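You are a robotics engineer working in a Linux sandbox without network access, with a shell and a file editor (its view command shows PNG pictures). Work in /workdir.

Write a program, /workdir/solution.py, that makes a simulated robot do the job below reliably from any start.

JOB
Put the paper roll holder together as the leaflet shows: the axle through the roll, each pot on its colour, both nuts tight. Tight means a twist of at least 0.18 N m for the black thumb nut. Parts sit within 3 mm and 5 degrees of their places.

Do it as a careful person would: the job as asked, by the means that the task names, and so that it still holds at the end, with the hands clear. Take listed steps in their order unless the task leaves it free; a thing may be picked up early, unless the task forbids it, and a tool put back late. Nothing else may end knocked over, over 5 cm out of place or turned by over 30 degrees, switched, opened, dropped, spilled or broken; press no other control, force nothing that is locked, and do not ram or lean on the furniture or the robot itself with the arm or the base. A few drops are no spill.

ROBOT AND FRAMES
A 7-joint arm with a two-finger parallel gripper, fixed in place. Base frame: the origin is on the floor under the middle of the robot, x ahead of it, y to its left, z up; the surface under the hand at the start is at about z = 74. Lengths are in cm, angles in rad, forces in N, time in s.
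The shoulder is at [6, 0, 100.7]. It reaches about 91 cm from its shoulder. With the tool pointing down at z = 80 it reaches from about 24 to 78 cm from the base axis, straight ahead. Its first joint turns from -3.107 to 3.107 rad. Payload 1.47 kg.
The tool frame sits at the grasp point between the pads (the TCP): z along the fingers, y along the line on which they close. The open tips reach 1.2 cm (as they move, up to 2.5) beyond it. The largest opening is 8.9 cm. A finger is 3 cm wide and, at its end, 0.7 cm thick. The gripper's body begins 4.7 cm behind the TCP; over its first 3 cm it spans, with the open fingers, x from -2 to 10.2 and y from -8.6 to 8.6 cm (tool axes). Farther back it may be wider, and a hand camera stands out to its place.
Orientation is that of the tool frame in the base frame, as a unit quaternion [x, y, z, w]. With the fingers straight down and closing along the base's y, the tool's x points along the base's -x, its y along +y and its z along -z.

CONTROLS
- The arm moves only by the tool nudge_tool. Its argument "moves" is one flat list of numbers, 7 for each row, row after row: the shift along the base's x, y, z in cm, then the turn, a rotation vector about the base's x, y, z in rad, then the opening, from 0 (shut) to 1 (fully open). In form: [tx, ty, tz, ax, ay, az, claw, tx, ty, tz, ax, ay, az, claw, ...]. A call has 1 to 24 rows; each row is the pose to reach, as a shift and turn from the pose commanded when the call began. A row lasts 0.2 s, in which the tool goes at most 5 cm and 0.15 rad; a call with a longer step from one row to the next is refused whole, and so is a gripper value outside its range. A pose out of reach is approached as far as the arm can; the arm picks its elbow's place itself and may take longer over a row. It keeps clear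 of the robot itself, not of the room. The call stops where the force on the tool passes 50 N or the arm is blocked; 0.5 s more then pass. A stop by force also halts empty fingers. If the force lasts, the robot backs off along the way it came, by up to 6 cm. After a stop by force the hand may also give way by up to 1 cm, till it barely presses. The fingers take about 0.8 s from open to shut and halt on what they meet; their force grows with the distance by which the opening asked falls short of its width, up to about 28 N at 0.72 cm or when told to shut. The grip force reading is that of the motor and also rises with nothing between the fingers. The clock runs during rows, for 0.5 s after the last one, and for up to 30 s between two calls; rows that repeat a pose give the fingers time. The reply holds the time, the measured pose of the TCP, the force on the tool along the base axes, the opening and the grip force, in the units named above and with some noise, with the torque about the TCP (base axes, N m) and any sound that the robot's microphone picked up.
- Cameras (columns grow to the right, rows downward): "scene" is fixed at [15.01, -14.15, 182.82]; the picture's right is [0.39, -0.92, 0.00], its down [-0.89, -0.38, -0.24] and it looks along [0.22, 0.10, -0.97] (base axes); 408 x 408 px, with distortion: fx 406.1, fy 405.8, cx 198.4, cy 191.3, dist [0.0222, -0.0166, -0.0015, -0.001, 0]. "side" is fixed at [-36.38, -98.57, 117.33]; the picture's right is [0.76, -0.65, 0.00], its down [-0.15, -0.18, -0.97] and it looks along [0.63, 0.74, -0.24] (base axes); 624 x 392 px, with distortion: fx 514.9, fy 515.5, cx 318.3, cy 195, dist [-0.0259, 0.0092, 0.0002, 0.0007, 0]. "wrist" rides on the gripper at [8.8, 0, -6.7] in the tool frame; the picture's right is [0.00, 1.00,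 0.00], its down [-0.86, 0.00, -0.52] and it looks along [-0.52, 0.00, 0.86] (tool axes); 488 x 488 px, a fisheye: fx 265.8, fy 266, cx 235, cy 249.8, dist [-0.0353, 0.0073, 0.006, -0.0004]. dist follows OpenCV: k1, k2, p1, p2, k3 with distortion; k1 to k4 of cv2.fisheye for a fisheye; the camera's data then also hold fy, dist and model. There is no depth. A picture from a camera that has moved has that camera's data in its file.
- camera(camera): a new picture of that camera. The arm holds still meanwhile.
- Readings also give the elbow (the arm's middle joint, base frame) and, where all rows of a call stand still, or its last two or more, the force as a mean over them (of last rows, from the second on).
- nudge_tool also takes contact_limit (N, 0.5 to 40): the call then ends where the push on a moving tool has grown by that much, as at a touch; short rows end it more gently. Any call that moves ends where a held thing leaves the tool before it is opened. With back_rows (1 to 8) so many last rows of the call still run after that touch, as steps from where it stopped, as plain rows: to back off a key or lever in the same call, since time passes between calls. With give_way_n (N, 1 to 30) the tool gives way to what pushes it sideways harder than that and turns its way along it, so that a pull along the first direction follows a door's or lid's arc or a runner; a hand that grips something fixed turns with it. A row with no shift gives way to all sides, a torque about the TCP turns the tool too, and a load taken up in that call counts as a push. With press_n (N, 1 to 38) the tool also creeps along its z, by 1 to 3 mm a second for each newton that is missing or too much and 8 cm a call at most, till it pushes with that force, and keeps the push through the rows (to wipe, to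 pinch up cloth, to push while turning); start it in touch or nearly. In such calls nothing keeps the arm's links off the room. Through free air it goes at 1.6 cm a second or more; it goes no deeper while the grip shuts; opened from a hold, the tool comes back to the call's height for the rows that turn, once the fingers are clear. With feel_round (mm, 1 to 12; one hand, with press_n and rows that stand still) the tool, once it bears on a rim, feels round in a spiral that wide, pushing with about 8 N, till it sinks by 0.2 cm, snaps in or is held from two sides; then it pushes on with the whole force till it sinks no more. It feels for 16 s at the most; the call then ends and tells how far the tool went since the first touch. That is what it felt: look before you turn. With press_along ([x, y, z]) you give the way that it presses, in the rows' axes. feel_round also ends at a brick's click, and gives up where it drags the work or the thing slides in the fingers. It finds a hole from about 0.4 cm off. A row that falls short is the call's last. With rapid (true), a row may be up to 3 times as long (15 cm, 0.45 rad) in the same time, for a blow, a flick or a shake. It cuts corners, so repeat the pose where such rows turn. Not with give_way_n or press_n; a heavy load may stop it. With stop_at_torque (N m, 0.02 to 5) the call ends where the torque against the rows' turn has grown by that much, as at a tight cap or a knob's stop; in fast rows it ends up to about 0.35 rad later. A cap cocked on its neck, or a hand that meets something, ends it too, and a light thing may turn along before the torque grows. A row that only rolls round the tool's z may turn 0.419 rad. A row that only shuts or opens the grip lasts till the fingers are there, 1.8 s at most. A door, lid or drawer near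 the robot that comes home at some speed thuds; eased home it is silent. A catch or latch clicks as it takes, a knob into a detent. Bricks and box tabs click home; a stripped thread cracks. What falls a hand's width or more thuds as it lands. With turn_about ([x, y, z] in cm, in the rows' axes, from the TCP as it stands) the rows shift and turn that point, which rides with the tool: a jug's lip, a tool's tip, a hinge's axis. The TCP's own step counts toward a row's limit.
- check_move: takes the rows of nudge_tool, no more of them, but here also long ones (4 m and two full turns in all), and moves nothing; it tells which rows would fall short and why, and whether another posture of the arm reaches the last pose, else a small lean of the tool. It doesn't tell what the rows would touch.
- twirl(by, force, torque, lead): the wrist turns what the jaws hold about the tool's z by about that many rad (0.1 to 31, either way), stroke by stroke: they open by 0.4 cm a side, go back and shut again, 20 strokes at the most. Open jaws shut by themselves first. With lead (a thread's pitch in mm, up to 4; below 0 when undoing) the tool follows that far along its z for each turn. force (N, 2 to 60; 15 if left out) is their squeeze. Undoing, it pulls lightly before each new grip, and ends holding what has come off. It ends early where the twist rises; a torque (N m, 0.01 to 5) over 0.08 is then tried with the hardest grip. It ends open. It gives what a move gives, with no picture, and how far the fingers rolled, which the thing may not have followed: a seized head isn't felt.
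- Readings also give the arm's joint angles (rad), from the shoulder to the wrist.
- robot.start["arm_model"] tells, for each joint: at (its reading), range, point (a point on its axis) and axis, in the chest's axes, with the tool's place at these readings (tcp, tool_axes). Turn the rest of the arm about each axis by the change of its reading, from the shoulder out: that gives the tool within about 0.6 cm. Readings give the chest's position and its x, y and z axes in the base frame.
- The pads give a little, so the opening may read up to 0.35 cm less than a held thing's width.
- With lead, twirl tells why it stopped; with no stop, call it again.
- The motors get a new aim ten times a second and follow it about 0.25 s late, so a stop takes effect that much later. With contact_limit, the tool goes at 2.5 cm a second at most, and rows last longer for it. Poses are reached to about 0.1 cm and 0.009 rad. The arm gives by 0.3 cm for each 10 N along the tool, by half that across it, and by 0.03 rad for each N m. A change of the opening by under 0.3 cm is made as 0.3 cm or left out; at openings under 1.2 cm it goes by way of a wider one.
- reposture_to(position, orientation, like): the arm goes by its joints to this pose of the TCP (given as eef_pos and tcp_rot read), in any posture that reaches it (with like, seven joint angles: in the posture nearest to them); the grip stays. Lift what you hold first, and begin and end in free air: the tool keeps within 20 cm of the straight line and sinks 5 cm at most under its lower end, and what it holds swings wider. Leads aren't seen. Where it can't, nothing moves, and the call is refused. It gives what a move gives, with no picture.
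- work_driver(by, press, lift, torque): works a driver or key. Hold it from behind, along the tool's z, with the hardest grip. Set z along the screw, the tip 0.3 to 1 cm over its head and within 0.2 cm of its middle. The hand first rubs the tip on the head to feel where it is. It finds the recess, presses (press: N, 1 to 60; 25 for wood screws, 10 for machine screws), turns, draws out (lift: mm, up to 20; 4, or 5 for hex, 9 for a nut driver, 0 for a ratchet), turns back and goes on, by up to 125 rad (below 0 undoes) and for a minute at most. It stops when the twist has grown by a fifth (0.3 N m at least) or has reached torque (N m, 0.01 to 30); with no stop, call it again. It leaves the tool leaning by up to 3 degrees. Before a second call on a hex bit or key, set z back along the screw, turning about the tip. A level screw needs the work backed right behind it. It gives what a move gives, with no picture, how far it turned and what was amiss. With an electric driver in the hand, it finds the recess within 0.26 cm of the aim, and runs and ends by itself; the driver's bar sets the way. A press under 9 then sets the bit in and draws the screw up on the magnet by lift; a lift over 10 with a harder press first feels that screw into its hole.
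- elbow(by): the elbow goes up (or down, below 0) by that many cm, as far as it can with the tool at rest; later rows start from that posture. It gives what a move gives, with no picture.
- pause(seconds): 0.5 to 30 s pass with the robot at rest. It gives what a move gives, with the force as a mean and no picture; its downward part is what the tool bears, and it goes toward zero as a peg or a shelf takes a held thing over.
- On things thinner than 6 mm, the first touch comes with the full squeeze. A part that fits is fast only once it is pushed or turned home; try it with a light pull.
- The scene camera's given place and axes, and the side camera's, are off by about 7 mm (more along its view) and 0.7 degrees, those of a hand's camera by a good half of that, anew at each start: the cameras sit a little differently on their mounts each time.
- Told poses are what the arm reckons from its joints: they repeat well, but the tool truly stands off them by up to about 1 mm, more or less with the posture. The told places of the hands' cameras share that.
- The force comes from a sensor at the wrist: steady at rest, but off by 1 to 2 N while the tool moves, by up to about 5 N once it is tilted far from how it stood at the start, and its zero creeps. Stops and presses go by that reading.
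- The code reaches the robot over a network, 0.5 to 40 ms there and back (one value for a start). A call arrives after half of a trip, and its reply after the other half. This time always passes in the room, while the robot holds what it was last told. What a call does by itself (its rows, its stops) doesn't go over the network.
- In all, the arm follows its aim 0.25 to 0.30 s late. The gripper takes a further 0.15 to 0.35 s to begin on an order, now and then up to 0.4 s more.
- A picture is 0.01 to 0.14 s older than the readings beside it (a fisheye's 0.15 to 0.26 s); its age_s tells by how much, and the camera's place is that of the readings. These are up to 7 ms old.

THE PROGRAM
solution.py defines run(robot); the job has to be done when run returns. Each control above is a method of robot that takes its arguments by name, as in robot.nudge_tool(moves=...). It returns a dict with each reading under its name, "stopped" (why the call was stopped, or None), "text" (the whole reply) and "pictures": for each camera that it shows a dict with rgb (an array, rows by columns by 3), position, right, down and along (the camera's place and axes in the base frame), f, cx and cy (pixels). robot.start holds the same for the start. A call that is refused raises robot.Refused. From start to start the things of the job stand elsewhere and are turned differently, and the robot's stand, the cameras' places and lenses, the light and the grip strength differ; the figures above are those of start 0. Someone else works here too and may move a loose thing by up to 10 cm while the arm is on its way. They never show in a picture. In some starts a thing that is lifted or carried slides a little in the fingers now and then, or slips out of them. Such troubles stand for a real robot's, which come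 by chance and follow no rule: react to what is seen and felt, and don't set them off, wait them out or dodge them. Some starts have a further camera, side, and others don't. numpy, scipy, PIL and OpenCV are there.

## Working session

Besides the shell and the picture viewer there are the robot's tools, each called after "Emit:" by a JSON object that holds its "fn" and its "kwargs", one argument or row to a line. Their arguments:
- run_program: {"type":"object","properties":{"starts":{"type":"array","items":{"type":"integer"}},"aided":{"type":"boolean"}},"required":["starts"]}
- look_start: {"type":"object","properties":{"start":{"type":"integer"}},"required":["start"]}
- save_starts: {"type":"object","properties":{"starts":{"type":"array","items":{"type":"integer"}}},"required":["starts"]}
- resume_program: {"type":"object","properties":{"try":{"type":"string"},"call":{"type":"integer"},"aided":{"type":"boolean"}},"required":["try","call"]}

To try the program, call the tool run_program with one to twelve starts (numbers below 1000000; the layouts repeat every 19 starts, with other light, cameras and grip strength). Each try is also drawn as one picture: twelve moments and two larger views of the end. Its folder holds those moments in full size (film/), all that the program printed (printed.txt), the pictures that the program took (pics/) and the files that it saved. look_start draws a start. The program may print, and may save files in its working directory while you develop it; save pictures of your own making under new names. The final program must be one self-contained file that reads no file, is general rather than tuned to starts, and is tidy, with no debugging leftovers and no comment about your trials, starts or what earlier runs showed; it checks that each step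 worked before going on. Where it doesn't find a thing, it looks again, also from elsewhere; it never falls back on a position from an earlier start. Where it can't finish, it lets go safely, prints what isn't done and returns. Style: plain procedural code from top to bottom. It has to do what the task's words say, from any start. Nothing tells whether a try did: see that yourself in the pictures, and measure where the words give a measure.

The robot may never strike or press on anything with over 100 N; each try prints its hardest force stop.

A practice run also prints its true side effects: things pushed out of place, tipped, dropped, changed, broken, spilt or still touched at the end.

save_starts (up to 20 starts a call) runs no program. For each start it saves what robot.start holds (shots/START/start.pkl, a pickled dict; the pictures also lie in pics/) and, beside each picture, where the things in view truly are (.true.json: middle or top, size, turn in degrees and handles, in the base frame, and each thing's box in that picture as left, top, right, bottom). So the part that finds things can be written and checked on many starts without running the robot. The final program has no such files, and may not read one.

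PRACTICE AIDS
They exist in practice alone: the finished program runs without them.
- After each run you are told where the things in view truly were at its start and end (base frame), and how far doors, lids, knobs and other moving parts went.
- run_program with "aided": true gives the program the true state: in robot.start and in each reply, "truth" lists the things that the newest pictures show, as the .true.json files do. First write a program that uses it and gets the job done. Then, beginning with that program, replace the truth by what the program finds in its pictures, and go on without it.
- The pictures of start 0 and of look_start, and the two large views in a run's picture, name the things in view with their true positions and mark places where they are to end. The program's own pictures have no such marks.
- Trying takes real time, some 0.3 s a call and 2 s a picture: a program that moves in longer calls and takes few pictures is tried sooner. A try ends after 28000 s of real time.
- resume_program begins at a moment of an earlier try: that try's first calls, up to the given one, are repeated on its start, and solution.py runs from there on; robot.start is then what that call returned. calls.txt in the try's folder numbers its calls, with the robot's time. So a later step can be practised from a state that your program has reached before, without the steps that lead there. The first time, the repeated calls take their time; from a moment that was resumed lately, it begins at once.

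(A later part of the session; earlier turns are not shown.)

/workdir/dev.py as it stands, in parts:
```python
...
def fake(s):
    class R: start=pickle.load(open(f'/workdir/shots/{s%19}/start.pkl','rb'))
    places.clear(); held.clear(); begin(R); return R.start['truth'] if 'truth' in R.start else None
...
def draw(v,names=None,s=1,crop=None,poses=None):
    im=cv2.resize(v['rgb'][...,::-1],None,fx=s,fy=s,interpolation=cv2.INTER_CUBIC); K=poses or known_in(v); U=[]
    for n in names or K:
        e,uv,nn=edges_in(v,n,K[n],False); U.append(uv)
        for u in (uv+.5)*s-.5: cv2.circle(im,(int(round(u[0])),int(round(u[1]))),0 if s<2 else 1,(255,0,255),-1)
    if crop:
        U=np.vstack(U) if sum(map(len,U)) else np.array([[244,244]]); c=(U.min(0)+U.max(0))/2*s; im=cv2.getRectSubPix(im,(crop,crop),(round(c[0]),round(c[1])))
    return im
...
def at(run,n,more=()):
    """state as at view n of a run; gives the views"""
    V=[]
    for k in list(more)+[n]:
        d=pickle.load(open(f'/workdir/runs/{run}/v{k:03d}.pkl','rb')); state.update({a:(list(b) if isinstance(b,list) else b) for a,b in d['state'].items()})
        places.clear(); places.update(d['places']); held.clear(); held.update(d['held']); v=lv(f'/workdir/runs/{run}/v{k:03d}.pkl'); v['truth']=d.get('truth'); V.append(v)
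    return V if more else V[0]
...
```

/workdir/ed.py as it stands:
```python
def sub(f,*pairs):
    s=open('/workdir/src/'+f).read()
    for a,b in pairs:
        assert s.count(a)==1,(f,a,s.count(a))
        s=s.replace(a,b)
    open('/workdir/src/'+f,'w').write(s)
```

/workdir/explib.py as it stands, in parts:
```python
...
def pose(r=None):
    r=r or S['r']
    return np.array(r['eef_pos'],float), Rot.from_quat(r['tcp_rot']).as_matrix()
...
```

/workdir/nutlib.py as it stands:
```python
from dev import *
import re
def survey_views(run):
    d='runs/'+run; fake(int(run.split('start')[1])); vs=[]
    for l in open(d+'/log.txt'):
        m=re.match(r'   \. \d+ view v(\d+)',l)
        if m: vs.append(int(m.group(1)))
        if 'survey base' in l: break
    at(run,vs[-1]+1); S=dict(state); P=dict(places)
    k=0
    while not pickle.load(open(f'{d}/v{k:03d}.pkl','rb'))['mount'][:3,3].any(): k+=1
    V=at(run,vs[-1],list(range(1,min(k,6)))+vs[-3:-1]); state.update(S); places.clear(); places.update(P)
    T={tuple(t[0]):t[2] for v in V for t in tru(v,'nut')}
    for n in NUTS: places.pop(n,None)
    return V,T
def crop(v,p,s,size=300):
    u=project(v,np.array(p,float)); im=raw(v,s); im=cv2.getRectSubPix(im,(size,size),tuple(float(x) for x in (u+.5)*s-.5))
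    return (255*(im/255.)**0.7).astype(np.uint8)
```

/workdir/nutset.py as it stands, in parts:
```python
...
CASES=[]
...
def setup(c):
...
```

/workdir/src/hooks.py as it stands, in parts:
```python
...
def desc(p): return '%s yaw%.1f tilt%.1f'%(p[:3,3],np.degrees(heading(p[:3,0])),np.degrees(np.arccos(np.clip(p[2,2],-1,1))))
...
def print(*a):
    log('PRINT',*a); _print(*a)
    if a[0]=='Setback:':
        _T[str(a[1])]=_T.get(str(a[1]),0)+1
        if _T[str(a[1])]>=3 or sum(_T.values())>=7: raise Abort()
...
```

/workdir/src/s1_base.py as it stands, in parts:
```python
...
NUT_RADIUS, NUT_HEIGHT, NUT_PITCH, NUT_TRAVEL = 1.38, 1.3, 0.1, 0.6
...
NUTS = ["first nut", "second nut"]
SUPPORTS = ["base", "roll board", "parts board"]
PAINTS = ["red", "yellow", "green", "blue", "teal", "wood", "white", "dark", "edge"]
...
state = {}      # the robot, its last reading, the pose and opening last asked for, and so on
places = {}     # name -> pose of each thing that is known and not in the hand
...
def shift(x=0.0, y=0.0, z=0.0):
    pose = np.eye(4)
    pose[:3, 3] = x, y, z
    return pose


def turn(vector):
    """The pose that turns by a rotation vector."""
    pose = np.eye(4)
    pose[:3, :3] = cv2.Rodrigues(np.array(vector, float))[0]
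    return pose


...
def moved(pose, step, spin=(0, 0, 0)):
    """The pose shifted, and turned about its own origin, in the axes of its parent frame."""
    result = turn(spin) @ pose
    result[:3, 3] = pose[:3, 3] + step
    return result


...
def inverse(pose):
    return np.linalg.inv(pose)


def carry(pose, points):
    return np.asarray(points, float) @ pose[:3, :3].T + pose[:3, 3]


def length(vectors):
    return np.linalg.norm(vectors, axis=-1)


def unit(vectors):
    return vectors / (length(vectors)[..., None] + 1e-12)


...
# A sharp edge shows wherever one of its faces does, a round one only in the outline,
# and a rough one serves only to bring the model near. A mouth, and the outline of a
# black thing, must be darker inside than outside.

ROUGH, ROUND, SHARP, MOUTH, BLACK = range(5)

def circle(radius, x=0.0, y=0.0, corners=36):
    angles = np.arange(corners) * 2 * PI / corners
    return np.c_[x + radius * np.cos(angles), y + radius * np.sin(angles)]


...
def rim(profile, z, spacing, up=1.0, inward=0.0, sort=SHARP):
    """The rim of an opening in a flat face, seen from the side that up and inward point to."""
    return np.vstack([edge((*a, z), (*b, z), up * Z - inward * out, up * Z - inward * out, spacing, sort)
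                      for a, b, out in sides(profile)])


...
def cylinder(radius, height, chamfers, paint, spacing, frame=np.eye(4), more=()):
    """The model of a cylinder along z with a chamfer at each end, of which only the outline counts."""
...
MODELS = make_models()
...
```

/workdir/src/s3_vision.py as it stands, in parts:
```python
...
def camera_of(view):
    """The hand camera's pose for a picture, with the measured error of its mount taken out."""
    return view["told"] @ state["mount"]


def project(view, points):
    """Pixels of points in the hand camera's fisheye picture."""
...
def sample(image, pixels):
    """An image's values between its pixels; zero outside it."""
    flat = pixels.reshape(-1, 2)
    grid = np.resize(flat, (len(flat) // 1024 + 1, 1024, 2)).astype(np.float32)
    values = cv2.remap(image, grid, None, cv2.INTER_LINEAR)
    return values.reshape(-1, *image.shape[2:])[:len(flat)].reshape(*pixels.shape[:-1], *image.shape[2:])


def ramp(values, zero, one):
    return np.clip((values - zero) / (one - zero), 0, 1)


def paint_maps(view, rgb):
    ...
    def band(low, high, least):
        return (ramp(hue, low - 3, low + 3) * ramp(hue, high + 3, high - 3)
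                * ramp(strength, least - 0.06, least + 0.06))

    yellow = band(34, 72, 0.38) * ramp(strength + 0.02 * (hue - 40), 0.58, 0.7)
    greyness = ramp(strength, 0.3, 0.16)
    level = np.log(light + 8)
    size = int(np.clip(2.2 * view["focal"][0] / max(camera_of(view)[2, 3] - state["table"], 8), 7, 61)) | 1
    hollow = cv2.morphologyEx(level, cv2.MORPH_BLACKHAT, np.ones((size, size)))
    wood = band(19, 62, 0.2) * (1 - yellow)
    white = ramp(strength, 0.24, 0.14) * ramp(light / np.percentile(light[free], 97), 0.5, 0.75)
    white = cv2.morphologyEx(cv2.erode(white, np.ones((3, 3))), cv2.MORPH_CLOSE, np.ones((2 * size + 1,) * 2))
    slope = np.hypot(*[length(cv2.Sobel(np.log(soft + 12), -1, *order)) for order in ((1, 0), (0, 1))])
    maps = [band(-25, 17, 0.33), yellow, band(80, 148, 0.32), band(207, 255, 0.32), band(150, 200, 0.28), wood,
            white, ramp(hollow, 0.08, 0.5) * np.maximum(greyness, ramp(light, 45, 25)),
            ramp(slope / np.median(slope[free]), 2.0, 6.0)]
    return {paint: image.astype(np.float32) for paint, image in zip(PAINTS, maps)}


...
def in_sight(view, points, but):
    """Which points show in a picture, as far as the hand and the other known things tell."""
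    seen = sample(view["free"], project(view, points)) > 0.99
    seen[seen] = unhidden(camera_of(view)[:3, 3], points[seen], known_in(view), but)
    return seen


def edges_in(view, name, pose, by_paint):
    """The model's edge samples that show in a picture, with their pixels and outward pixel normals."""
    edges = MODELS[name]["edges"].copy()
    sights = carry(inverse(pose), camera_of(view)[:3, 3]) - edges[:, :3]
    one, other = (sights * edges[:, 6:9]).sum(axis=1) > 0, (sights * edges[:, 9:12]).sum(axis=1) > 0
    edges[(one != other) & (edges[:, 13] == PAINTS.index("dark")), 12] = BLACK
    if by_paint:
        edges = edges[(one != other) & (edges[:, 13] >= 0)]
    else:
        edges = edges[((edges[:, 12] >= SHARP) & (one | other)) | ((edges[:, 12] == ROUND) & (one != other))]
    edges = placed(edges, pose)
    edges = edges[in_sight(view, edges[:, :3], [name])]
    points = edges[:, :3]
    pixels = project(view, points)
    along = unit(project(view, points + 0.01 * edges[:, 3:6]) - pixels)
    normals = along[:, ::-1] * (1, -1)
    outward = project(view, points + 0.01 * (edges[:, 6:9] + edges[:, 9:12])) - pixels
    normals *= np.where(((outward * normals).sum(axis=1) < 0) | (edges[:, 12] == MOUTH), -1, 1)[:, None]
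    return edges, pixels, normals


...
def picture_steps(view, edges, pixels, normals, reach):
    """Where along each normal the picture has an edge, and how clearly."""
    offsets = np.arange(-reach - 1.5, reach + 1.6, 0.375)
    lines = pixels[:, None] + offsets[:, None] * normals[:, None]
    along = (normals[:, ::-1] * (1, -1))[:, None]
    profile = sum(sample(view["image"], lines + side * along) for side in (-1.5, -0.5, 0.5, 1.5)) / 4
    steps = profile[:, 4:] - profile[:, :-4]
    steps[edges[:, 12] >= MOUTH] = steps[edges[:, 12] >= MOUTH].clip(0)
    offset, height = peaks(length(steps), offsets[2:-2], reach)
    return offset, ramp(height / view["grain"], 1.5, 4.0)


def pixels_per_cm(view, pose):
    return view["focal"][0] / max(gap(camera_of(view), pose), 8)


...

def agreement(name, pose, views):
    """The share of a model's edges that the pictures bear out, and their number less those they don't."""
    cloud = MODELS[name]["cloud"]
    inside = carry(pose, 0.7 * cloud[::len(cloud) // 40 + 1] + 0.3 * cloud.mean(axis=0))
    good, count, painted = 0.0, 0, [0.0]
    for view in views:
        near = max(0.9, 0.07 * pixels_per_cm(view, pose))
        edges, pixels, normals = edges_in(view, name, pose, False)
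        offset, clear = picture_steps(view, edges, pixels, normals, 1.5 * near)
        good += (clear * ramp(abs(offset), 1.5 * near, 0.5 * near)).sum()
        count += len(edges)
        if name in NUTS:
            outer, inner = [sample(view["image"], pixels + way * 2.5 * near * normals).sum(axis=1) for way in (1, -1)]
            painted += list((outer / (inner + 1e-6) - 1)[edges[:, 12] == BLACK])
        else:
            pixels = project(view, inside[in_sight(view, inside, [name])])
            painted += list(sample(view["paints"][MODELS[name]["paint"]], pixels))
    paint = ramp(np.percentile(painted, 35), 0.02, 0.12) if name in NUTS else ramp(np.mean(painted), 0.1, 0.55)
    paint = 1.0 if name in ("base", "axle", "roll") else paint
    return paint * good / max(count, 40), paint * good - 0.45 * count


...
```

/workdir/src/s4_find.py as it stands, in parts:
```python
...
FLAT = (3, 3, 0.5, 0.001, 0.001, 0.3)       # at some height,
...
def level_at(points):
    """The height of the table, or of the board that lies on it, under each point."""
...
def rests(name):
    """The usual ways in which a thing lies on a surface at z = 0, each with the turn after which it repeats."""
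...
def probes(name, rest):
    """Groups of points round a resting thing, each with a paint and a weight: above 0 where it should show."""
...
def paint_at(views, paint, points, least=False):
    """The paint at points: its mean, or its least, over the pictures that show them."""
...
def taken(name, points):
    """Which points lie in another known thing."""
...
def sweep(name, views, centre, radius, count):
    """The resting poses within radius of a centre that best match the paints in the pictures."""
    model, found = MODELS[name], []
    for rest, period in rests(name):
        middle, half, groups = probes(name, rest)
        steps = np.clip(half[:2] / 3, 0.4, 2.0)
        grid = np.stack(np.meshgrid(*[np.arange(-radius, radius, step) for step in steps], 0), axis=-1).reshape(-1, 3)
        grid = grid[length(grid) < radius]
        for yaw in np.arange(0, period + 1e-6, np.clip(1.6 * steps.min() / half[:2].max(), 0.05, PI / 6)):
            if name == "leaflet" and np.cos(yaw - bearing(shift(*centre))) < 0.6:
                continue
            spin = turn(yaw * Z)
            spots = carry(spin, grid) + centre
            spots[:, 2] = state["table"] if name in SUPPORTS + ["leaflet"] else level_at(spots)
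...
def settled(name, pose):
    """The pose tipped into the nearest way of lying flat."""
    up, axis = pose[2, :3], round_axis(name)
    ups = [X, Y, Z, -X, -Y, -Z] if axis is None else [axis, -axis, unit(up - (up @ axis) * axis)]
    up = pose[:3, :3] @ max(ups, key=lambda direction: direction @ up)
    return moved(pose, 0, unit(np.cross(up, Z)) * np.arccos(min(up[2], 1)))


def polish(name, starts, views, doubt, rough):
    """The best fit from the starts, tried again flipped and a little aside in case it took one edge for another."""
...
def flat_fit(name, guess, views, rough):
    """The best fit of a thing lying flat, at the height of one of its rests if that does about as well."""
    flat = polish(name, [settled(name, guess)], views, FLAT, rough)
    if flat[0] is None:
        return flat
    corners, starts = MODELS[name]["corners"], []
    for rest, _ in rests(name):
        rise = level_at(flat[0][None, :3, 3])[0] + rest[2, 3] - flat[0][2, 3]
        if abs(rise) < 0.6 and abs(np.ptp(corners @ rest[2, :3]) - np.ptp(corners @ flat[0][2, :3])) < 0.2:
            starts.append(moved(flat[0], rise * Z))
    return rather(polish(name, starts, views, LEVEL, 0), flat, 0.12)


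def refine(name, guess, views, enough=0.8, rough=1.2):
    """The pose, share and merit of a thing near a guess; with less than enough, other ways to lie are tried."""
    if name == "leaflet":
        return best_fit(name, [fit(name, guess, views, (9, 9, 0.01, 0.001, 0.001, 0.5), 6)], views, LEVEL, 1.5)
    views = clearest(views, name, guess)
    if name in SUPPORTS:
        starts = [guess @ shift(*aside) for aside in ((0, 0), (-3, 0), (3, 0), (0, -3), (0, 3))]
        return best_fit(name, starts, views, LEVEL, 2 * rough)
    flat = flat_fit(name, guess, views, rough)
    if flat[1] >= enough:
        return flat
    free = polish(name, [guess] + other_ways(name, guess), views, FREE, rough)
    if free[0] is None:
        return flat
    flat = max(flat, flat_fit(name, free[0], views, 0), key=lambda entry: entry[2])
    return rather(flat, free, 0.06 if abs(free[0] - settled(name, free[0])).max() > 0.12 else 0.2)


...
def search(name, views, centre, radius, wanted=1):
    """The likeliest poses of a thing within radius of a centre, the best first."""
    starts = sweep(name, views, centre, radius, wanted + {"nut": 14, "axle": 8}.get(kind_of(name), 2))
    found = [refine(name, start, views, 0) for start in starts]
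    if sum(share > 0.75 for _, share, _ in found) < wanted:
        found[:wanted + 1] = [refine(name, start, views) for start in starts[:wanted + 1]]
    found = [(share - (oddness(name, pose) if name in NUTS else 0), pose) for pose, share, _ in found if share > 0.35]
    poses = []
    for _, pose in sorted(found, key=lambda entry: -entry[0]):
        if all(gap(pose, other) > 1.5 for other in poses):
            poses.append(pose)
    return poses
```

View /workdir/v/a.png

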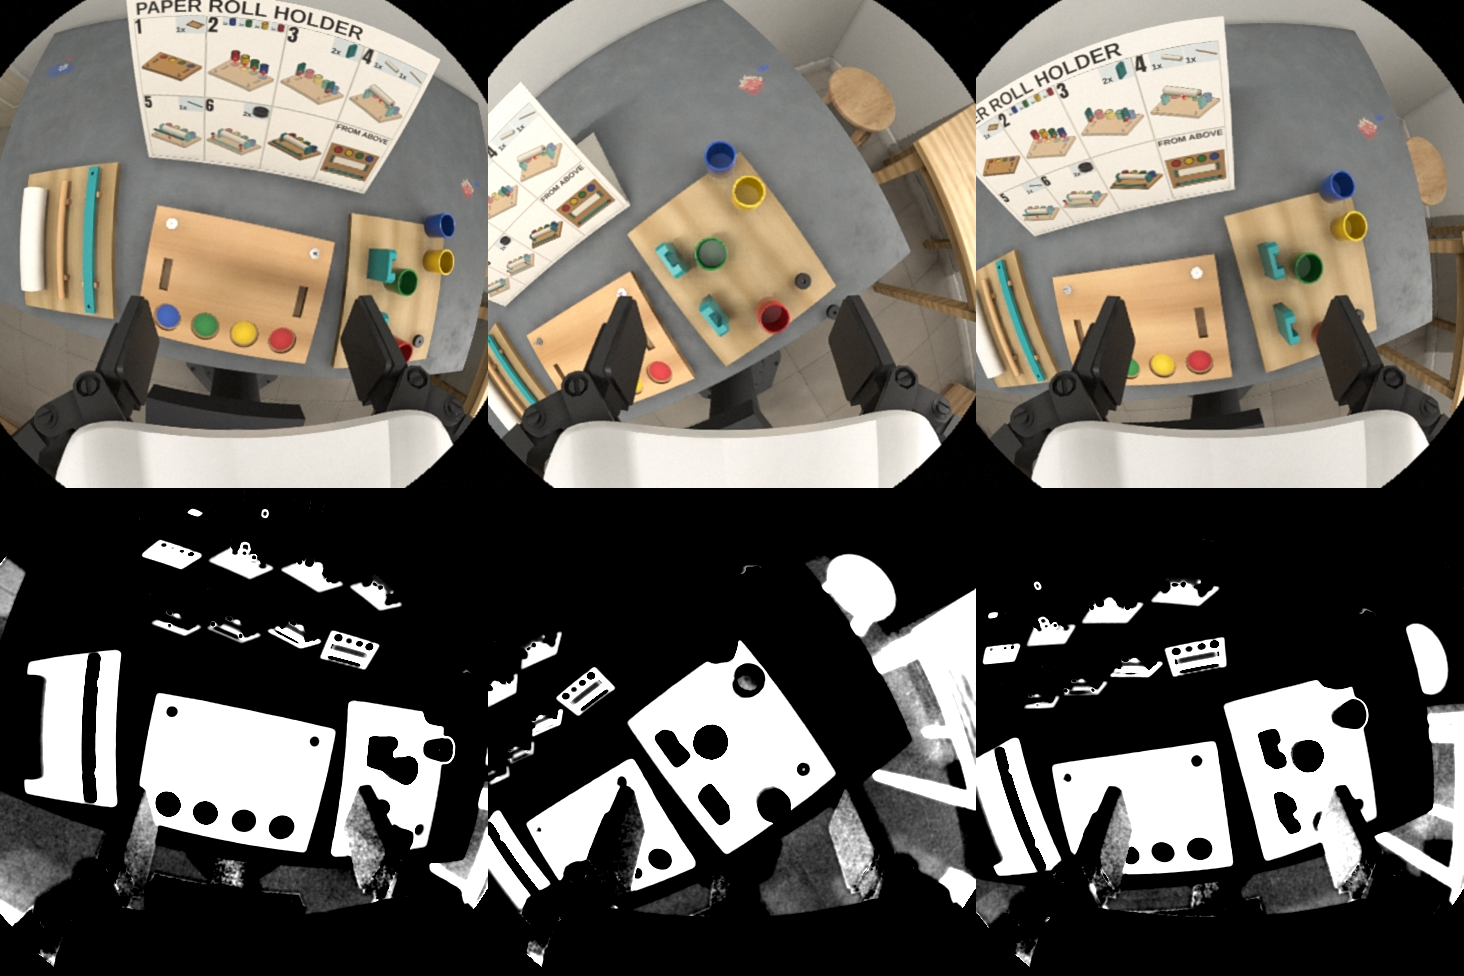

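```bash
cd /workdir; cat > t21.py <<'E'
from nutlib import *
run='018_start5'; fake(5)
at(run,21); S=dict(state); P=dict(places)
V=at(run,17,range(12,17)); state.update(S); places.clear(); places.update({k:P[k] for k in ('base','leaflet','bar','roll','roll board','axle')})
rest=rests('parts board')[0][0]; m,h,g=probes('parts board',rest)
for yaw in (5,185):
  T=shift(46.2,-25.8,74)@turn(np.radians(yaw)*Z)
  print(paint_at(V,'wood',carry(T,g[0][0])), g[0][0][:4]); print(paint_at(V,'wood',carry(T,g[1][0]),True))
E
python3 t21.py
```

```text
[0.88 0.97 0.97 0.88 0.97 0.01 0.97 0.97 0.94 0.94 0.3  0.97 0.63 0.97 0.01 0.94 0.96 0.3  0.97 0.3  0.97 0.45 0.01 0.97 0.88 0.96 0.97 0.05 0.94 0.94] [[-14.     5.52   1.5 ]
 [ 14.    -5.52   1.5 ]
 [ -3.27 -11.5    1.5 ]
 [-14.     4.6    1.5 ]]
[0.4 0.  0.  0.  0.  0.  0.  0.  0.  0.  0.  0.  0.  0.  0.  0.  0.  0.  0.  0.  0.  0.  0.4 0.4]
[0.97 0.88 0.94 0.97 0.94 0.94 0.3  0.94 0.97 0.86 0.97 0.94 0.97 0.93 0.88 0.42 0.97 0.97 0.3  0.97 0.05 0.88 0.94 0.94 0.97 0.96 0.94 0.97 0.25 0.17] [[-14.     5.52   1.5 ]
 [ 14.    -5.52   1.5 ]
 [ -3.27 -11.5    1.5 ]
 [-14.     4.6    1.5 ]]
[0.  0.  0.  0.  0.  0.  0.  0.  0.  0.  0.4 0.4 0.4 0.  0.  0.  0.  0.  0.  0.  0.  0.  0.  0. ]
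```

```bash
cd /workdir; cat >> t21.py <<'E'
def sc(T): return [round(float(w*paint_at(V,p,carry(T,q),w<0).mean()),2) for q,p,w in g]
for x,y,yaw in ((46.2,-25.8,5),(47.2,-24.8,0),(45.2,-26.8,12),(45.69,-21.52,61.1),(30.13,-25.13,171.1)):
    T=shift(x,y,74)@turn(np.radians(yaw)*Z); print(x,y,yaw,sc(T),taken('parts board',carry(T,[m])))
print([ (k,desc(p)) for k,p in places.items()], state['table'], state['mount'])
E
python3 t21.py | tail -10
```

```text
[0.  0.  0.  0.  0.  0.  0.  0.  0.  0.  0.4 0.4 0.4 0.  0.  0.  0.  0.  0.  0.  0.  0.  0.  0. ]
46.2 -25.8 5 [0.73, -0.04] [False]
47.2 -24.8 0 [0.51, -0.2] [False]
45.2 -26.8 12 [0.55, -0.2] [False]
45.69 -21.52 61.1 [0.77, -0.23] [False]
30.13 -25.13 171.1 [0.59, -0.24] [False]
[('base', '[43.28  7.23 76.31] yaw87.6 tilt0.1'), ('leaflet', '[74.36  5.83 74.05] yaw-0.1 tilt0.1'), ('bar', '[47.4  35.28 77.08] yaw8.1 tilt0.0'), ('roll', '[45.29 50.3  78.15] yaw8.0 tilt0.0'), ('roll board', '[46.29 43.22 75.81] yaw8.0 tilt0.0'), ('axle', '[46.28 42.3  77.61] yaw8.0 tilt0.0')] 74.00824838510285 [[ 1.    0.01 -0.   -0.8 ]
 [-0.01  1.    0.01  0.09]
 [ 0.   -0.01  1.   -0.03]
 [ 0.    0.    0.    1.  ]]
```

```bash
cd /workdir; cp -r src src_018; cat > e5.py <<'E'
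from ed import sub
sub('s3_vision.py',
('''    edges[(one != other) & (edges[:, 13] == PAINTS.index("dark")), 12] = BLACK
''',''),
('steps[edges[:, 12] >= MOUTH] = steps[edges[:, 12] >= MOUTH].clip(0)','steps[edges[:, 12] == MOUTH] = steps[edges[:, 12] == MOUTH].clip(0)'),
('''def agreement(name, pose, views):
    """The share of a model's edges that the pictures bear out, and their number less those they don't."""
    cloud = MODELS[name]["cloud"]
    inside = carry(pose, 0.7 * cloud[::len(cloud) // 40 + 1] + 0.3 * cloud.mean(axis=0))
    good, count, painted = 0.0, 0, [0.0]
    for view in views:
''','''def nut_signs(name, pose, views):
    bores, rims = [0.0], [0.0]
    for view in views:
        sight = unit(carry(inverse(pose), camera_of(view)[:3, 3]))[2]
        rings = np.vstack([circle(radius, corners=12) for radius in (0.2, 0.75)])
        rings = carry(pose, np.c_[rings, np.full(24, np.sign(sight) * NUT_HEIGHT / 2)])
        if abs(sight) > 0.3 and in_sight(view, rings, [name]).all():
            bore, face = sample(view["image"], project(view, rings)).reshape(2, 12, 3)
            grey = ramp(np.ptp(face.mean(axis=0)) / face.mean(), 0.25, 0.15)
            bores.append(grey * (face.sum(axis=1).min() / np.percentile(bore.sum(axis=1), 25) - 1))
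        edges, pixels, normals = edges_in(view, name, pose, True)
        reach = max(2.2, 0.18 * pixels_per_cm(view, pose))
        outer, inner = [sample(view["image"], pixels + way * reach * normals).sum(axis=1) for way in (1, -1)]
        rims += list(outer / (inner + 1e-6) - 1)
    return max(bores), np.percentile(rims, 35)


def likeness(name, pose, views):
    """How far the colours inside its outline bear out that a thing is at a pose."""
    if name in NUTS and len(views) > 1:
        bore, outline = nut_signs(name, pose, views)
        return max(ramp(bore, 0.05, 0.25), ramp(outline, 0.02, 0.12))
    if name in NUTS + ["base", "axle", "roll"]:
        return 1.0
    cloud, painted = MODELS[name]["cloud"], [0.0]
    inside = carry(pose, 0.7 * cloud[::len(cloud) // 40 + 1] + 0.3 * cloud.mean(axis=0))
    for view in views:
        pixels = project(view, inside[in_sight(view, inside, [name])])
        painted += list(sample(view["paints"][MODELS[name]["paint"]], pixels))
    return ramp(np.mean(painted), 0.1, 0.55)


def agreement(name, pose, views):
    """The share of a model's edges that the pictures bear out, and their number less those they don't."""
    good, count = 0.0, 0
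    for view in views:
'''),
('''        if name in NUTS:
            outer, inner = [sample(view["image"], pixels + way * 2.5 * near * normals).sum(axis=1) for way in (1, -1)]
            painted += list((outer / (inner + 1e-6) - 1)[edges[:, 12] == BLACK])
        else:
            pixels = project(view, inside[in_sight(view, inside, [name])])
            painted += list(sample(view["paints"][MODELS[name]["paint"]], pixels))
    paint = ramp(np.percentile(painted, 35), 0.02, 0.12) if name in NUTS else ramp(np.mean(painted), 0.1, 0.55)
    paint = 1.0 if name in ("base", "axle", "roll") else paint
    return paint * good / max(count, 40), paint * good - 0.45 * count
''','''    good *= likeness(name, pose, views)
    return good / max(count, 40), good - 0.45 * count
'''))
sub('s1_base.py',('''A mouth, and the outline of a
# black thing, must be darker inside than outside.''','''A mouth must be darker inside.'''),('ROUGH, ROUND, SHARP, MOUTH, BLACK = range(5)','ROUGH, ROUND, SHARP, MOUTH = range(4)'))
E
python3 e5.py
cat > t27.py <<'E'
from nutset import *
import dev
rng=np.random.default_rng(0); part=int(sys.argv[1]); k=int(sys.argv[2]) if len(sys.argv)>2 else 0
bore=lambda r:[rim(circle(r, corners=12)[::side], side * NUT_HEIGHT / 2, 0.5, side,sort=MOUTH) for side in (-1, 1)]
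if k==1:
    m=cylinder(NUT_RADIUS,NUT_HEIGHT,(0.1,0.1),'dark',0.2,more=bore(.35)+[rim(circle(1.3,corners=18)[::side], side * NUT_HEIGHT / 2, 0.5, side,sort=MOUTH+9) for side in (-1, 1)]); m['edges'][m['edges'][:,12]>9,12]=SHARP
    for n in NUTS: MODELS[n]=m
for c in CASES[part::2]:
    V,n,g,t=setup(c); t0=time.time(); r=refine(n,moved(g,rng.normal(0,.2,3)),V)
    if r[0] is None: print(c[0],c[1][1],t,None); continue
    tilt=np.degrees(np.arccos(abs(r[0][2,2]).clip(0,1)))
    print(c[0][:3],c[0][9:],c[1][1],'TRUE ' if t is not None else 'false','%.2f'%r[1],'bore %.2f out %.2f'%nut_signs(n,r[0],V),'tilt %.0f'%tilt,*(('(%d)'%t[1],'err %.2f'%length(r[0][:3,3]-t[0]-(0,0,.05))) if t is not None else ()),flush=True)
E
export OMP_NUM_THREADS=1; time (python3 t27.py 0 > o1.txt & python3 t27.py 1 > o2.txt; wait); cat o1.txt o2.txt | grep false; cat o1.txt o2.txt | grep TRUE | sort -k5 -n | head -25;  cat o1.txt o2.txt | grep TRUE | awk '{print $NF, $0}' | sort -n | tail -12
```

```text
017 10 124 false 0.00 bore 0.00 out -0.00 tilt 90
017 10 142 false 0.00 bore 0.00 out -0.01 tilt 90
017 10 149 false 0.00 bore 0.00 out 0.02 tilt 90
017 66 100 false 0.00 bore 0.00 out 0.02 tilt 90
018 34 136 false 0.00 bore 0.00 out 0.00 tilt 90
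018 34 160 false 0.00 bore 0.00 out -0.00 tilt 90
018 34 171 false 0.00 bore 0.00 out 0.01 tilt 90
018 34 186 false 0.00 bore 0.00 out -0.01 tilt 90
018 34 197 false 0.00 bore 0.00 out 0.00 tilt 90
018 34 205 false 0.15 bore 0.00 out 0.05 tilt 61
018 34 225 false 0.00 bore 0.00 out -0.00 tilt 0
018 5 100 false 0.00 bore 0.00 out -0.03 tilt 90
018 5 109 false 0.00 bore 0.00 out -0.00 tilt 90
018 5 126 false 0.00 bore 0.00 out -0.02 tilt 90
017 10 137 false 0.00 bore 0.00 out -0.01 tilt 90
017 66 80 false 0.07 bore 0.00 out 0.05 tilt 90
017 66 105 false 0.00 bore 0.00 out 0.02 tilt 90
018 34 123 false 0.00 bore 0.00 out -0.01 tilt 90
018 34 134 false 0.00 bore 0.05 out 0.00 tilt 90
018 34 138 false 0.00 bore 0.00 out -0.03 tilt 90
018 34 169 false 0.00 bore 0.00 out 0.00 tilt 90
018 34 173 false 0.04 bore 0.10 out -0.00 tilt 90
018 34 188 false 0.00 bore 0.00 out -0.00 tilt 90
018 34 201 false 0.46 bore 0.00 out 0.14 tilt 90
018 34 255 false 0.01 bore 0.00 out 0.02 tilt 90
018 34 270 false 0.50 bore 0.00 out 0.16 tilt 90
018 5 105 false 0.59 bore 0.00 out 0.11 tilt 49
018 5 124 false 0.00 bore 0.00 out -0.01 tilt 90
018 49 110 TRUE  0.23 bore 0.10 out 0.07 tilt 21 (180) err 1.20
018 34 257 TRUE  0.47 bore 0.63 out -0.06 tilt 90 (180) err 0.80
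018 65 80 TRUE  0.60 bore 0.24 out 0.34 tilt 90 (90) err 0.09
018 49 115 TRUE  0.79 bore 1.27 out 0.23 tilt 0 (180) err 0.07
018 65 92 TRUE  0.79 bore 0.85 out 0.17 tilt 56 (57) err 0.10
017 6 109 TRUE  0.80 bore 1.35 out 0.22 tilt 0 (0) err 0.05
018 35 111 TRUE  0.80 bore 0.62 out 0.22 tilt 0 (0) err 0.10
018 45 118 TRUE  0.81 bore 1.02 out 0.26 tilt 0 (0) err 0.10
018 5 148 TRUE  0.81 bore 0.60 out 0.22 tilt 0 (0) err 0.13
017 18 111 TRUE  0.82 bore 1.29 out 0.22 tilt 0 (0) err 0.14
018 32 89 TRUE  0.82 bore 1.49 out 0.23 tilt 0 (0) err 0.07
018 34 125 TRUE  0.82 bore 0.82 out -0.04 tilt 0 (180) err 0.10
018 45 125 TRUE  0.82 bore 0.78 out 0.22 tilt 0 (0) err 0.07
018 49 143 TRUE  0.82 bore 1.14 out 0.27 tilt 0 (0) err 0.05
018 49 161 TRUE  0.82 bore 0.60 out 0.32 tilt 0 (0) err 0.04
018 60 97 TRUE  0.82 bore 1.57 out 0.27 tilt 0 (0) err 0.05
017 17 89 TRUE  0.83 bore 0.19 out 0.25 tilt 90 (90) err 0.15
017 6 114 TRUE  0.83 bore 0.67 out 0.22 tilt 0 (0) err 0.08
018 32 106 TRUE  0.83 bore 1.28 out 0.28 tilt 0 (0) err 0.07
018 34 158 TRUE  0.83 bore 1.21 out 0.02 tilt 0 (180) err 0.16
018 49 150 TRUE  0.83 bore 1.08 out 0.35 tilt 0 (180) err 0.11
018 60 111 TRUE  0.83 bore 0.44 out 0.24 tilt 0 (0) err 0.09
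018 60 95 TRUE  0.83 bore 0.74 out 0.23 tilt 0 (0) err 0.10
017 14 83 TRUE  0.84 bore 0.00 out 0.29 tilt 90 (90) err 0.13
017 18 98 TRUE  0.84 bore 1.32 out 0.34 tilt 0 (0) err 0.10
0.16 018 34 158 TRUE  0.83 bore 1.21 out 0.02 tilt 0 (180) err 0.16
0.18 017 10 135 TRUE  0.92 bore 0.99 out 0.30 tilt 0 (0) err 0.18
0.18 018 58 89 TRUE  0.94 bore 1.08 out 0.32 tilt 0 (0) err 0.18
0.18 018 58 96 TRUE  0.95 bore 1.19 out 0.25 tilt 0 (0) err 0.18
0.19 017 10 129 TRUE  0.97 bore 1.68 out 0.39 tilt 0 (0) err 0.19
0.19 018 5 114 TRUE  0.85 bore 1.30 out 0.16 tilt 0 (180) err 0.19
0.21 017 14 95 TRUE  0.98 bore 1.36 out 0.34 tilt 0 (0) err 0.21
0.21 018 5 150 TRUE  0.90 bore 1.33 out 0.11 tilt 0 (180) err 0.21
0.21 018 57 118 TRUE  0.90 bore 1.57 out 0.08 tilt 0 (180) err 0.21
0.22 018 5 143 TRUE  0.95 bore 1.35 out 0.27 tilt 0 (0) err 0.22
0.80 018 34 257 TRUE  0.47 bore 0.63 out -0.06 tilt 90 (180) err 0.80
1.20 018 49 110 TRUE  0.23 bore 0.10 out 0.07 tilt 21 (180) err 1.20
real	2m1.945s
user	3m54.316s
sys	0m2.091s
```

```bash
cd /workdir; cat > t21.py <<'E'
from nutset import *
ims=[]; rng=np.random.default_rng(0)
for c in CASES:
    if (c[0][9:],c[1][1]) in (('34',201),('34',270),('5',105),('49',110),('34',257),('65',80)):
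        V,n,g,t=setup(c); r=refine(n,g,V); print(c[0],c[1],r[1],desc(r[0]),t)
        for v in V:
            im=draw(v,[n],s=4,poses={n:r[0]}); u=project(v,r[0][:3,3]); im=cv2.getRectSubPix(im,(340,340),tuple(float(x) for x in (u+.5)*4-.5)); cv2.putText(im,'%s %d'%(c[0][9:],c[1][1]),(5,20),0,0.7,(0,0,255),2); ims.append(im)
cv2.imwrite('v/a.png',np.vstack([np.hstack(ims[i:i+4]) for i in (0,4,8)]))
E
python3 t21.py
```

```text
018_start34 [200, 201] 0.2345288501046995 [50.32 -6.34 78.63] yaw-1.2 tilt13.9 None
018_start34 [256, 257] 0.43670904761142565 [ 51.87 -13.37  75.36] yaw69.0 tilt90.0 (array([ 52.2, -13.5,  74.6]), 180)
018_start34 [269, 270] 0.4949196846126088 [50.46 -4.96 77.66] yaw94.8 tilt90.0 None
018_start49 [109, 110] 0.21287936078139305 [52.73 -4.54 74.12] yaw-167.7 tilt90.0 (array([53.1, -5. , 74.6]), 180)
018_start5 [104, 105] 0.592768815051809 [42.19 20.32 78.03] yaw111.3 tilt48.3 None
018_start65 [79, 80] 0.5892942483591117 [ 30.83 -10.46  75.38] yaw-22.7 tilt90.0 (array([ 30.8, -10.5,  75.4]), 90)
```

View /workdir/v/a.png

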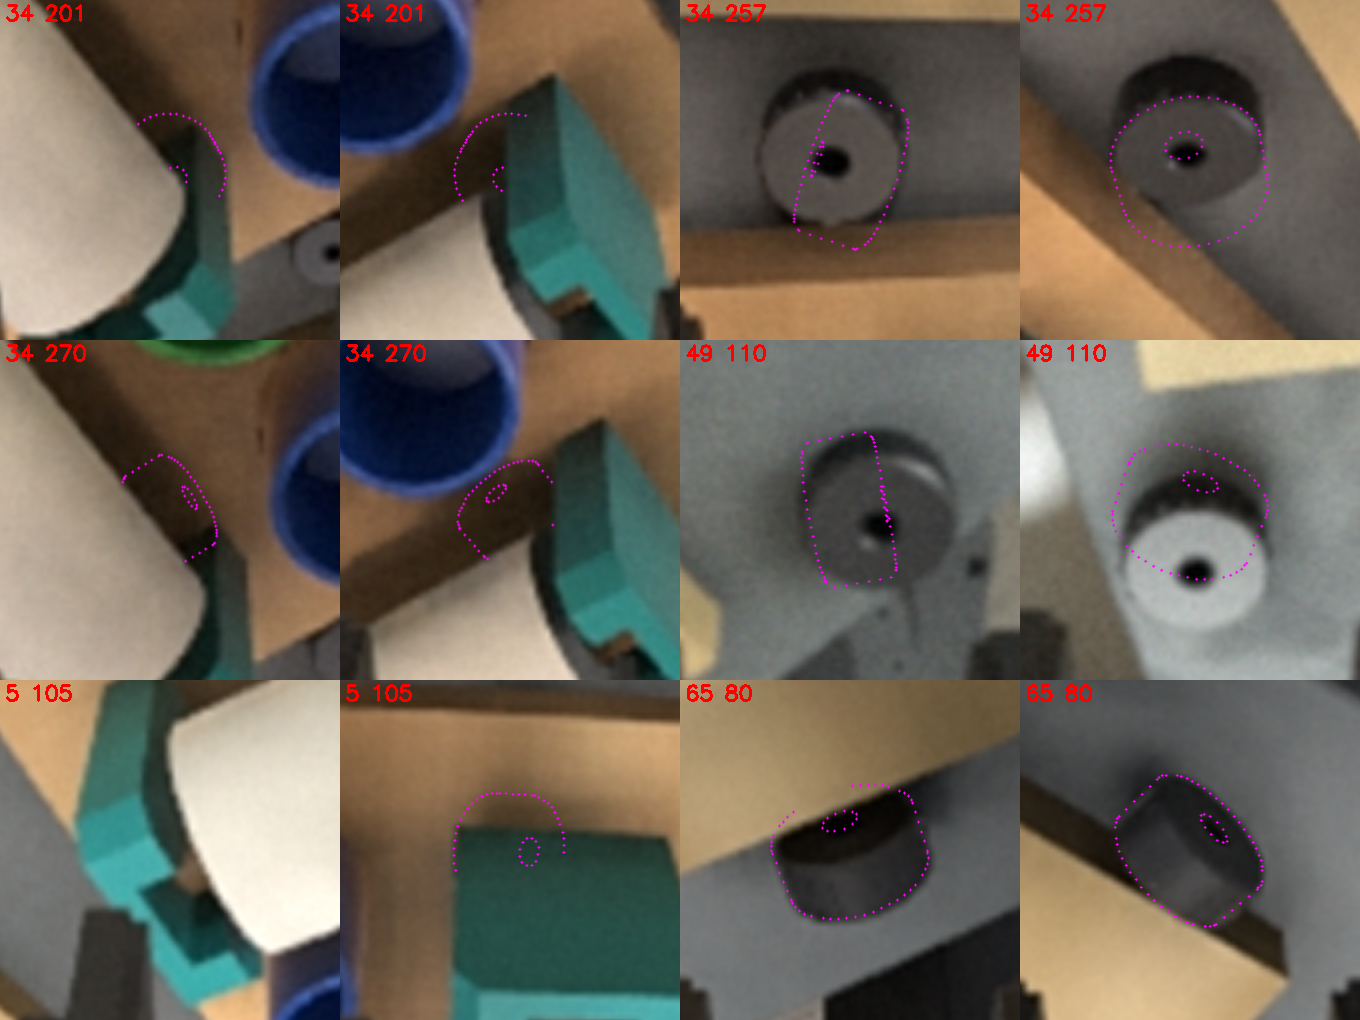

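```bash
cd /workdir; cat > e5.py <<'E'
from ed import sub
sub('s3_vision.py',
('''    wood = band(19, 62, 0.2) * (1 - yellow)
''','''    disc, small = [cv2.getStructuringElement(cv2.MORPH_ELLIPSE, (width, width)) for width in (size, size // 2 + 2 | 1)]
    ring = small - cv2.erode(small, None, borderValue=0)
    bores = cv2.dilate(ramp(cv2.erode(level, ring) - level, 0.05, 0.3), disc) * greyness
    dark = np.maximum(bores, ramp(hollow, 0.08, 0.5) * np.maximum(greyness, ramp(light, 45, 25)))
    wood = band(19, 62, 0.2) * (1 - yellow)
'''),
('''            white, ramp(hollow, 0.08, 0.5) * np.maximum(greyness, ramp(light, 45, 25)),
            ramp(slope / np.median(slope[free]), 2.0, 6.0)]''','''            white, dark, ramp(slope / np.median(slope[free]), 2.0, 6.0)]'''),
('good / max(count, 40)','good / max(count, 36 * len(views))'))
sub('s4_find.py',('steps = np.clip(half[:2] / 3, 0.4, 2.0)','steps = np.clip(half[:2] / 3, 0.4, 1.2 if name in SUPPORTS else 2.0)'),
('if abs(rise) < 0.6 and','if abs(rise) < 1.2 and'))
E
python3 e5.py
cat > t26.py <<'E'
from nutlib import *
for run in sys.argv[1:]:
    V,T=survey_views(run); TT=np.array(list(T))
    if 'parts board' not in places: continue
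    t0=time.time(); st=sweep(NUTS[0],V,places['parts board'][:3,3],38,16); t1=time.time()
    R=[refine(NUTS[0],s,V,0) for s in st]
    print(run,list(T.values()),'%.0fs %.0fs'%(t1-t0,time.time()-t1),' '.join('%s%.2f'%('*' if length(TT-s[:3,3]).min()<1.8 else '',r[1]) if r[1]>.1 or length(TT-s[:3,3]).min()<1.8 else '.' for s,r in zip(st,R)),flush=True)
E
export OMP_NUM_THREADS=1; R=($(cd runs; ls -d 018*)); time (python3 t26.py ${R[@]:0:6} 017_start14 017_start17 > o1.txt & python3 t26.py ${R[@]:6} 017_start66 017_start10 > o2.txt; wait); cat o1.txt o2.txt
```

```text
018_start32 [0, 0] 6s 16s *0.93 *0.94 0.18 0.42 . 0.51 . . . . . . . 0.20 0.14 0.13
018_start34 [180, 0] 6s 14s *0.96 *0.42 . 0.44 . . . . . 0.14 . . . 0.12 . .
018_start35 [0, 0] 6s 11s *0.94 *0.96 . . . . 0.12 . . . 0.13 0.15 . . . .
018_start45 [0, 0] 6s 17s *0.98 *0.42 . . . . . . . . . . 0.21 . 0.14 .
018_start49 [0, 180] 4s 10s *0.84 *0.77 . . . . . . . . . . . . 0.24 .
017_start14 [90, 0] 4s 10s *0.83 *0.65 . . . . . 0.15 . . . . . . . .
017_start17 [0, 90] 8s 19s *0.49 *0.76 . . . . . . . . . . . . . 0.17
018_start57 [0, 180] 6s 16s *0.87 . *0.99 . . . . . . . . 0.18 . . . .
018_start58 [0, 0] 6s 19s *0.84 *0.49 0.43 . . . 0.10 . . . . . . . . .
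018_start60 [59, 0] 6s 15s *0.90 *0.62 . . . . . . . 0.13 . . . . . .
018_start61 [0, 0] 4s 10s *0.91 *0.93 . 0.14 . . . . . . . . . . . .
018_start65 [57, 90] 5s 12s *0.74 *0.47 *0.41 . 0.22 . . 0.12 0.20 . . . 0.10 . . 0.38
018_start69 [0, 90] 6s 9s *0.57 *0.87 . . . . . 0.11 . . . . . . . .
017_start66 [0, 0] 6s 11s *0.72 *0.01 . . 0.37 . . . . 0.17 . 0.28 0.33 0.36 0.28 .
017_start10 [0, 0] 7s 11s *0.94 *0.91 . . . . . . . . . . . . . .
real	2m43.909s
user	5m10.899s
sys	0m1.908s
```

```bash
cd /workdir; cat > e5.py <<'E'
from ed import sub
sub('s4_find.py',
('''    flat = polish(name, [settled(name, guess)], views, FLAT, rough)
''','''    starts = [settled(name, guess)]
    if name in NUTS:
        lying = shift(*guess[:2, 3], level_at(guess[None, :3, 3])[0] + NUT_HEIGHT / 2)
        starts += [lying @ shift(*aside) for aside in [(0, 0), *circle(0.7, corners=5)]]
    flat = polish(name, starts, views, FLAT, rough)
'''),
('''def refine(name, guess, views, enough=0.8, rough=1.2):
    """The pose, share and merit of a thing near a guess; with less than enough, other ways to lie are tried."""
''','''def refine(name, guess, views, enough=0.8):
    """The pose, share and merit of a thing near a guess; with less than enough, other ways to lie are tried."""
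    rough = 0.7 if name in NUTS else 1.2
'''),
('{"nut": 14, "axle": 8}','{"nut": 6, "axle": 8}'))
E
python3 e5.py; sed -i 's/38,16)/38,8)/' t26.py
export OMP_NUM_THREADS=1; R=($(cd runs; ls -d 018*)); time (python3 t26.py ${R[@]:0:6} 017_start14 017_start17 > o1.txt & python3 t26.py ${R[@]:6} 017_start66 017_start10 > o2.txt; wait); cat o1.txt o2.txt; (python3 t27.py 0 > o1.txt & python3 t27.py 1 > o2.txt; wait); cat o1.txt o2.txt | grep false | sort -k5 -n | tail -4; cat o1.txt o2.txt | grep TRUE | sort -k5 -n | head -8;  cat o1.txt o2.txt | grep TRUE | awk '{print $NF, $0}' | sort -n | tail -4; cat o1.txt o2.txt | grep TRUE | grep -v 'tilt 0 '
```

```text
018_start32 [0, 0] 7s 16s *0.93 *0.94 0.49 0.10 . 0.49 . .
018_start34 [180, 0] 5s 13s *0.97 *0.78 . 0.55 . . . .
018_start35 [0, 0] 6s 16s *0.94 *0.96 0.34 0.11 . . 0.31 .
018_start45 [0, 0] 6s 10s *0.98 *0.92 . 0.52 . . . .
018_start49 [0, 180] 5s 10s *0.84 *0.77 0.44 . . . . .
017_start14 [90, 0] 3s 10s *0.83 *0.66 . . . . . .
017_start17 [0, 90] 5s 10s *0.92 *0.76 . . . . . .
018_start57 [0, 180] 7s 15s *0.87 . *0.99 . . . . .
018_start58 [0, 0] 6s 14s *0.84 *0.93 0.94 . . . . .
018_start60 [59, 0] 4s 10s *0.90 *0.62 . 0.13 . . 0.27 0.44
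018_start61 [0, 0] 6s 14s *0.91 *0.94 . 0.42 . 0.19 . .
018_start65 [57, 90] 5s 10s *0.74 *0.47 *0.43 . 0.41 . . .
018_start69 [0, 90] 6s 10s *0.98 *0.87 . . . . . 0.16
017_start66 [0, 0] 5s 10s *0.72 *0.78 . 0.19 0.36 . . .
017_start10 [0, 0] 6s 8s *0.94 *0.92 . . . . . .
018 5 105 false 0.38 bore 0.00 out 0.11 tilt 50
018 34 201 false 0.41 bore 0.00 out 0.12 tilt 24
018 34 270 false 0.51 bore 0.00 out 0.15 tilt 90
018 34 205 false 0.69 bore 0.00 out 0.22 tilt 71
018 49 125 TRUE  0.66 bore 1.31 out 0.28 tilt 0 (0) err 0.05
018 49 110 TRUE  0.68 bore 1.57 out 0.07 tilt 0 (180) err 0.05
018 65 80 TRUE  0.71 bore 0.20 out 0.37 tilt 90 (90) err 0.10
018 49 115 TRUE  0.79 bore 1.28 out 0.23 tilt 0 (180) err 0.07
018 34 257 TRUE  0.80 bore 1.17 out 0.00 tilt 0 (180) err 0.04
018 35 111 TRUE  0.80 bore 0.62 out 0.22 tilt 0 (0) err 0.10
018 65 92 TRUE  0.80 bore 0.85 out 0.17 tilt 56 (57) err 0.11
017 6 109 TRUE  0.81 bore 1.36 out 0.22 tilt 0 (0) err 0.05
0.19 018 5 150 TRUE  0.89 bore 1.28 out 0.11 tilt 0 (180) err 0.19
0.20 018 57 118 TRUE  0.90 bore 1.57 out 0.09 tilt 0 (180) err 0.20
0.21 017 14 95 TRUE  0.98 bore 1.39 out 0.35 tilt 0 (0) err 0.21
0.22 018 5 143 TRUE  0.94 bore 1.35 out 0.27 tilt 0 (0) err 0.22
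018 60 85 TRUE  0.86 bore 0.00 out 0.30 tilt 59 (59) err 0.08
018 65 80 TRUE  0.71 bore 0.20 out 0.37 tilt 90 (90) err 0.10
018 65 97 TRUE  0.89 bore 0.65 out 0.24 tilt 56 (57) err 0.09
017 14 83 TRUE  0.84 bore 0.00 out 0.30 tilt 90 (90) err 0.13
017 17 89 TRUE  0.83 bore 0.19 out 0.25 tilt 90 (90) err 0.15
018 65 92 TRUE  0.80 bore 0.85 out 0.17 tilt 56 (57) err 0.11
018 69 96 TRUE  0.83 bore 0.24 out 0.12 tilt 90 (90) err 0.09
real	2m32.298s
user	4m44.667s
sys	0m1.786s
```

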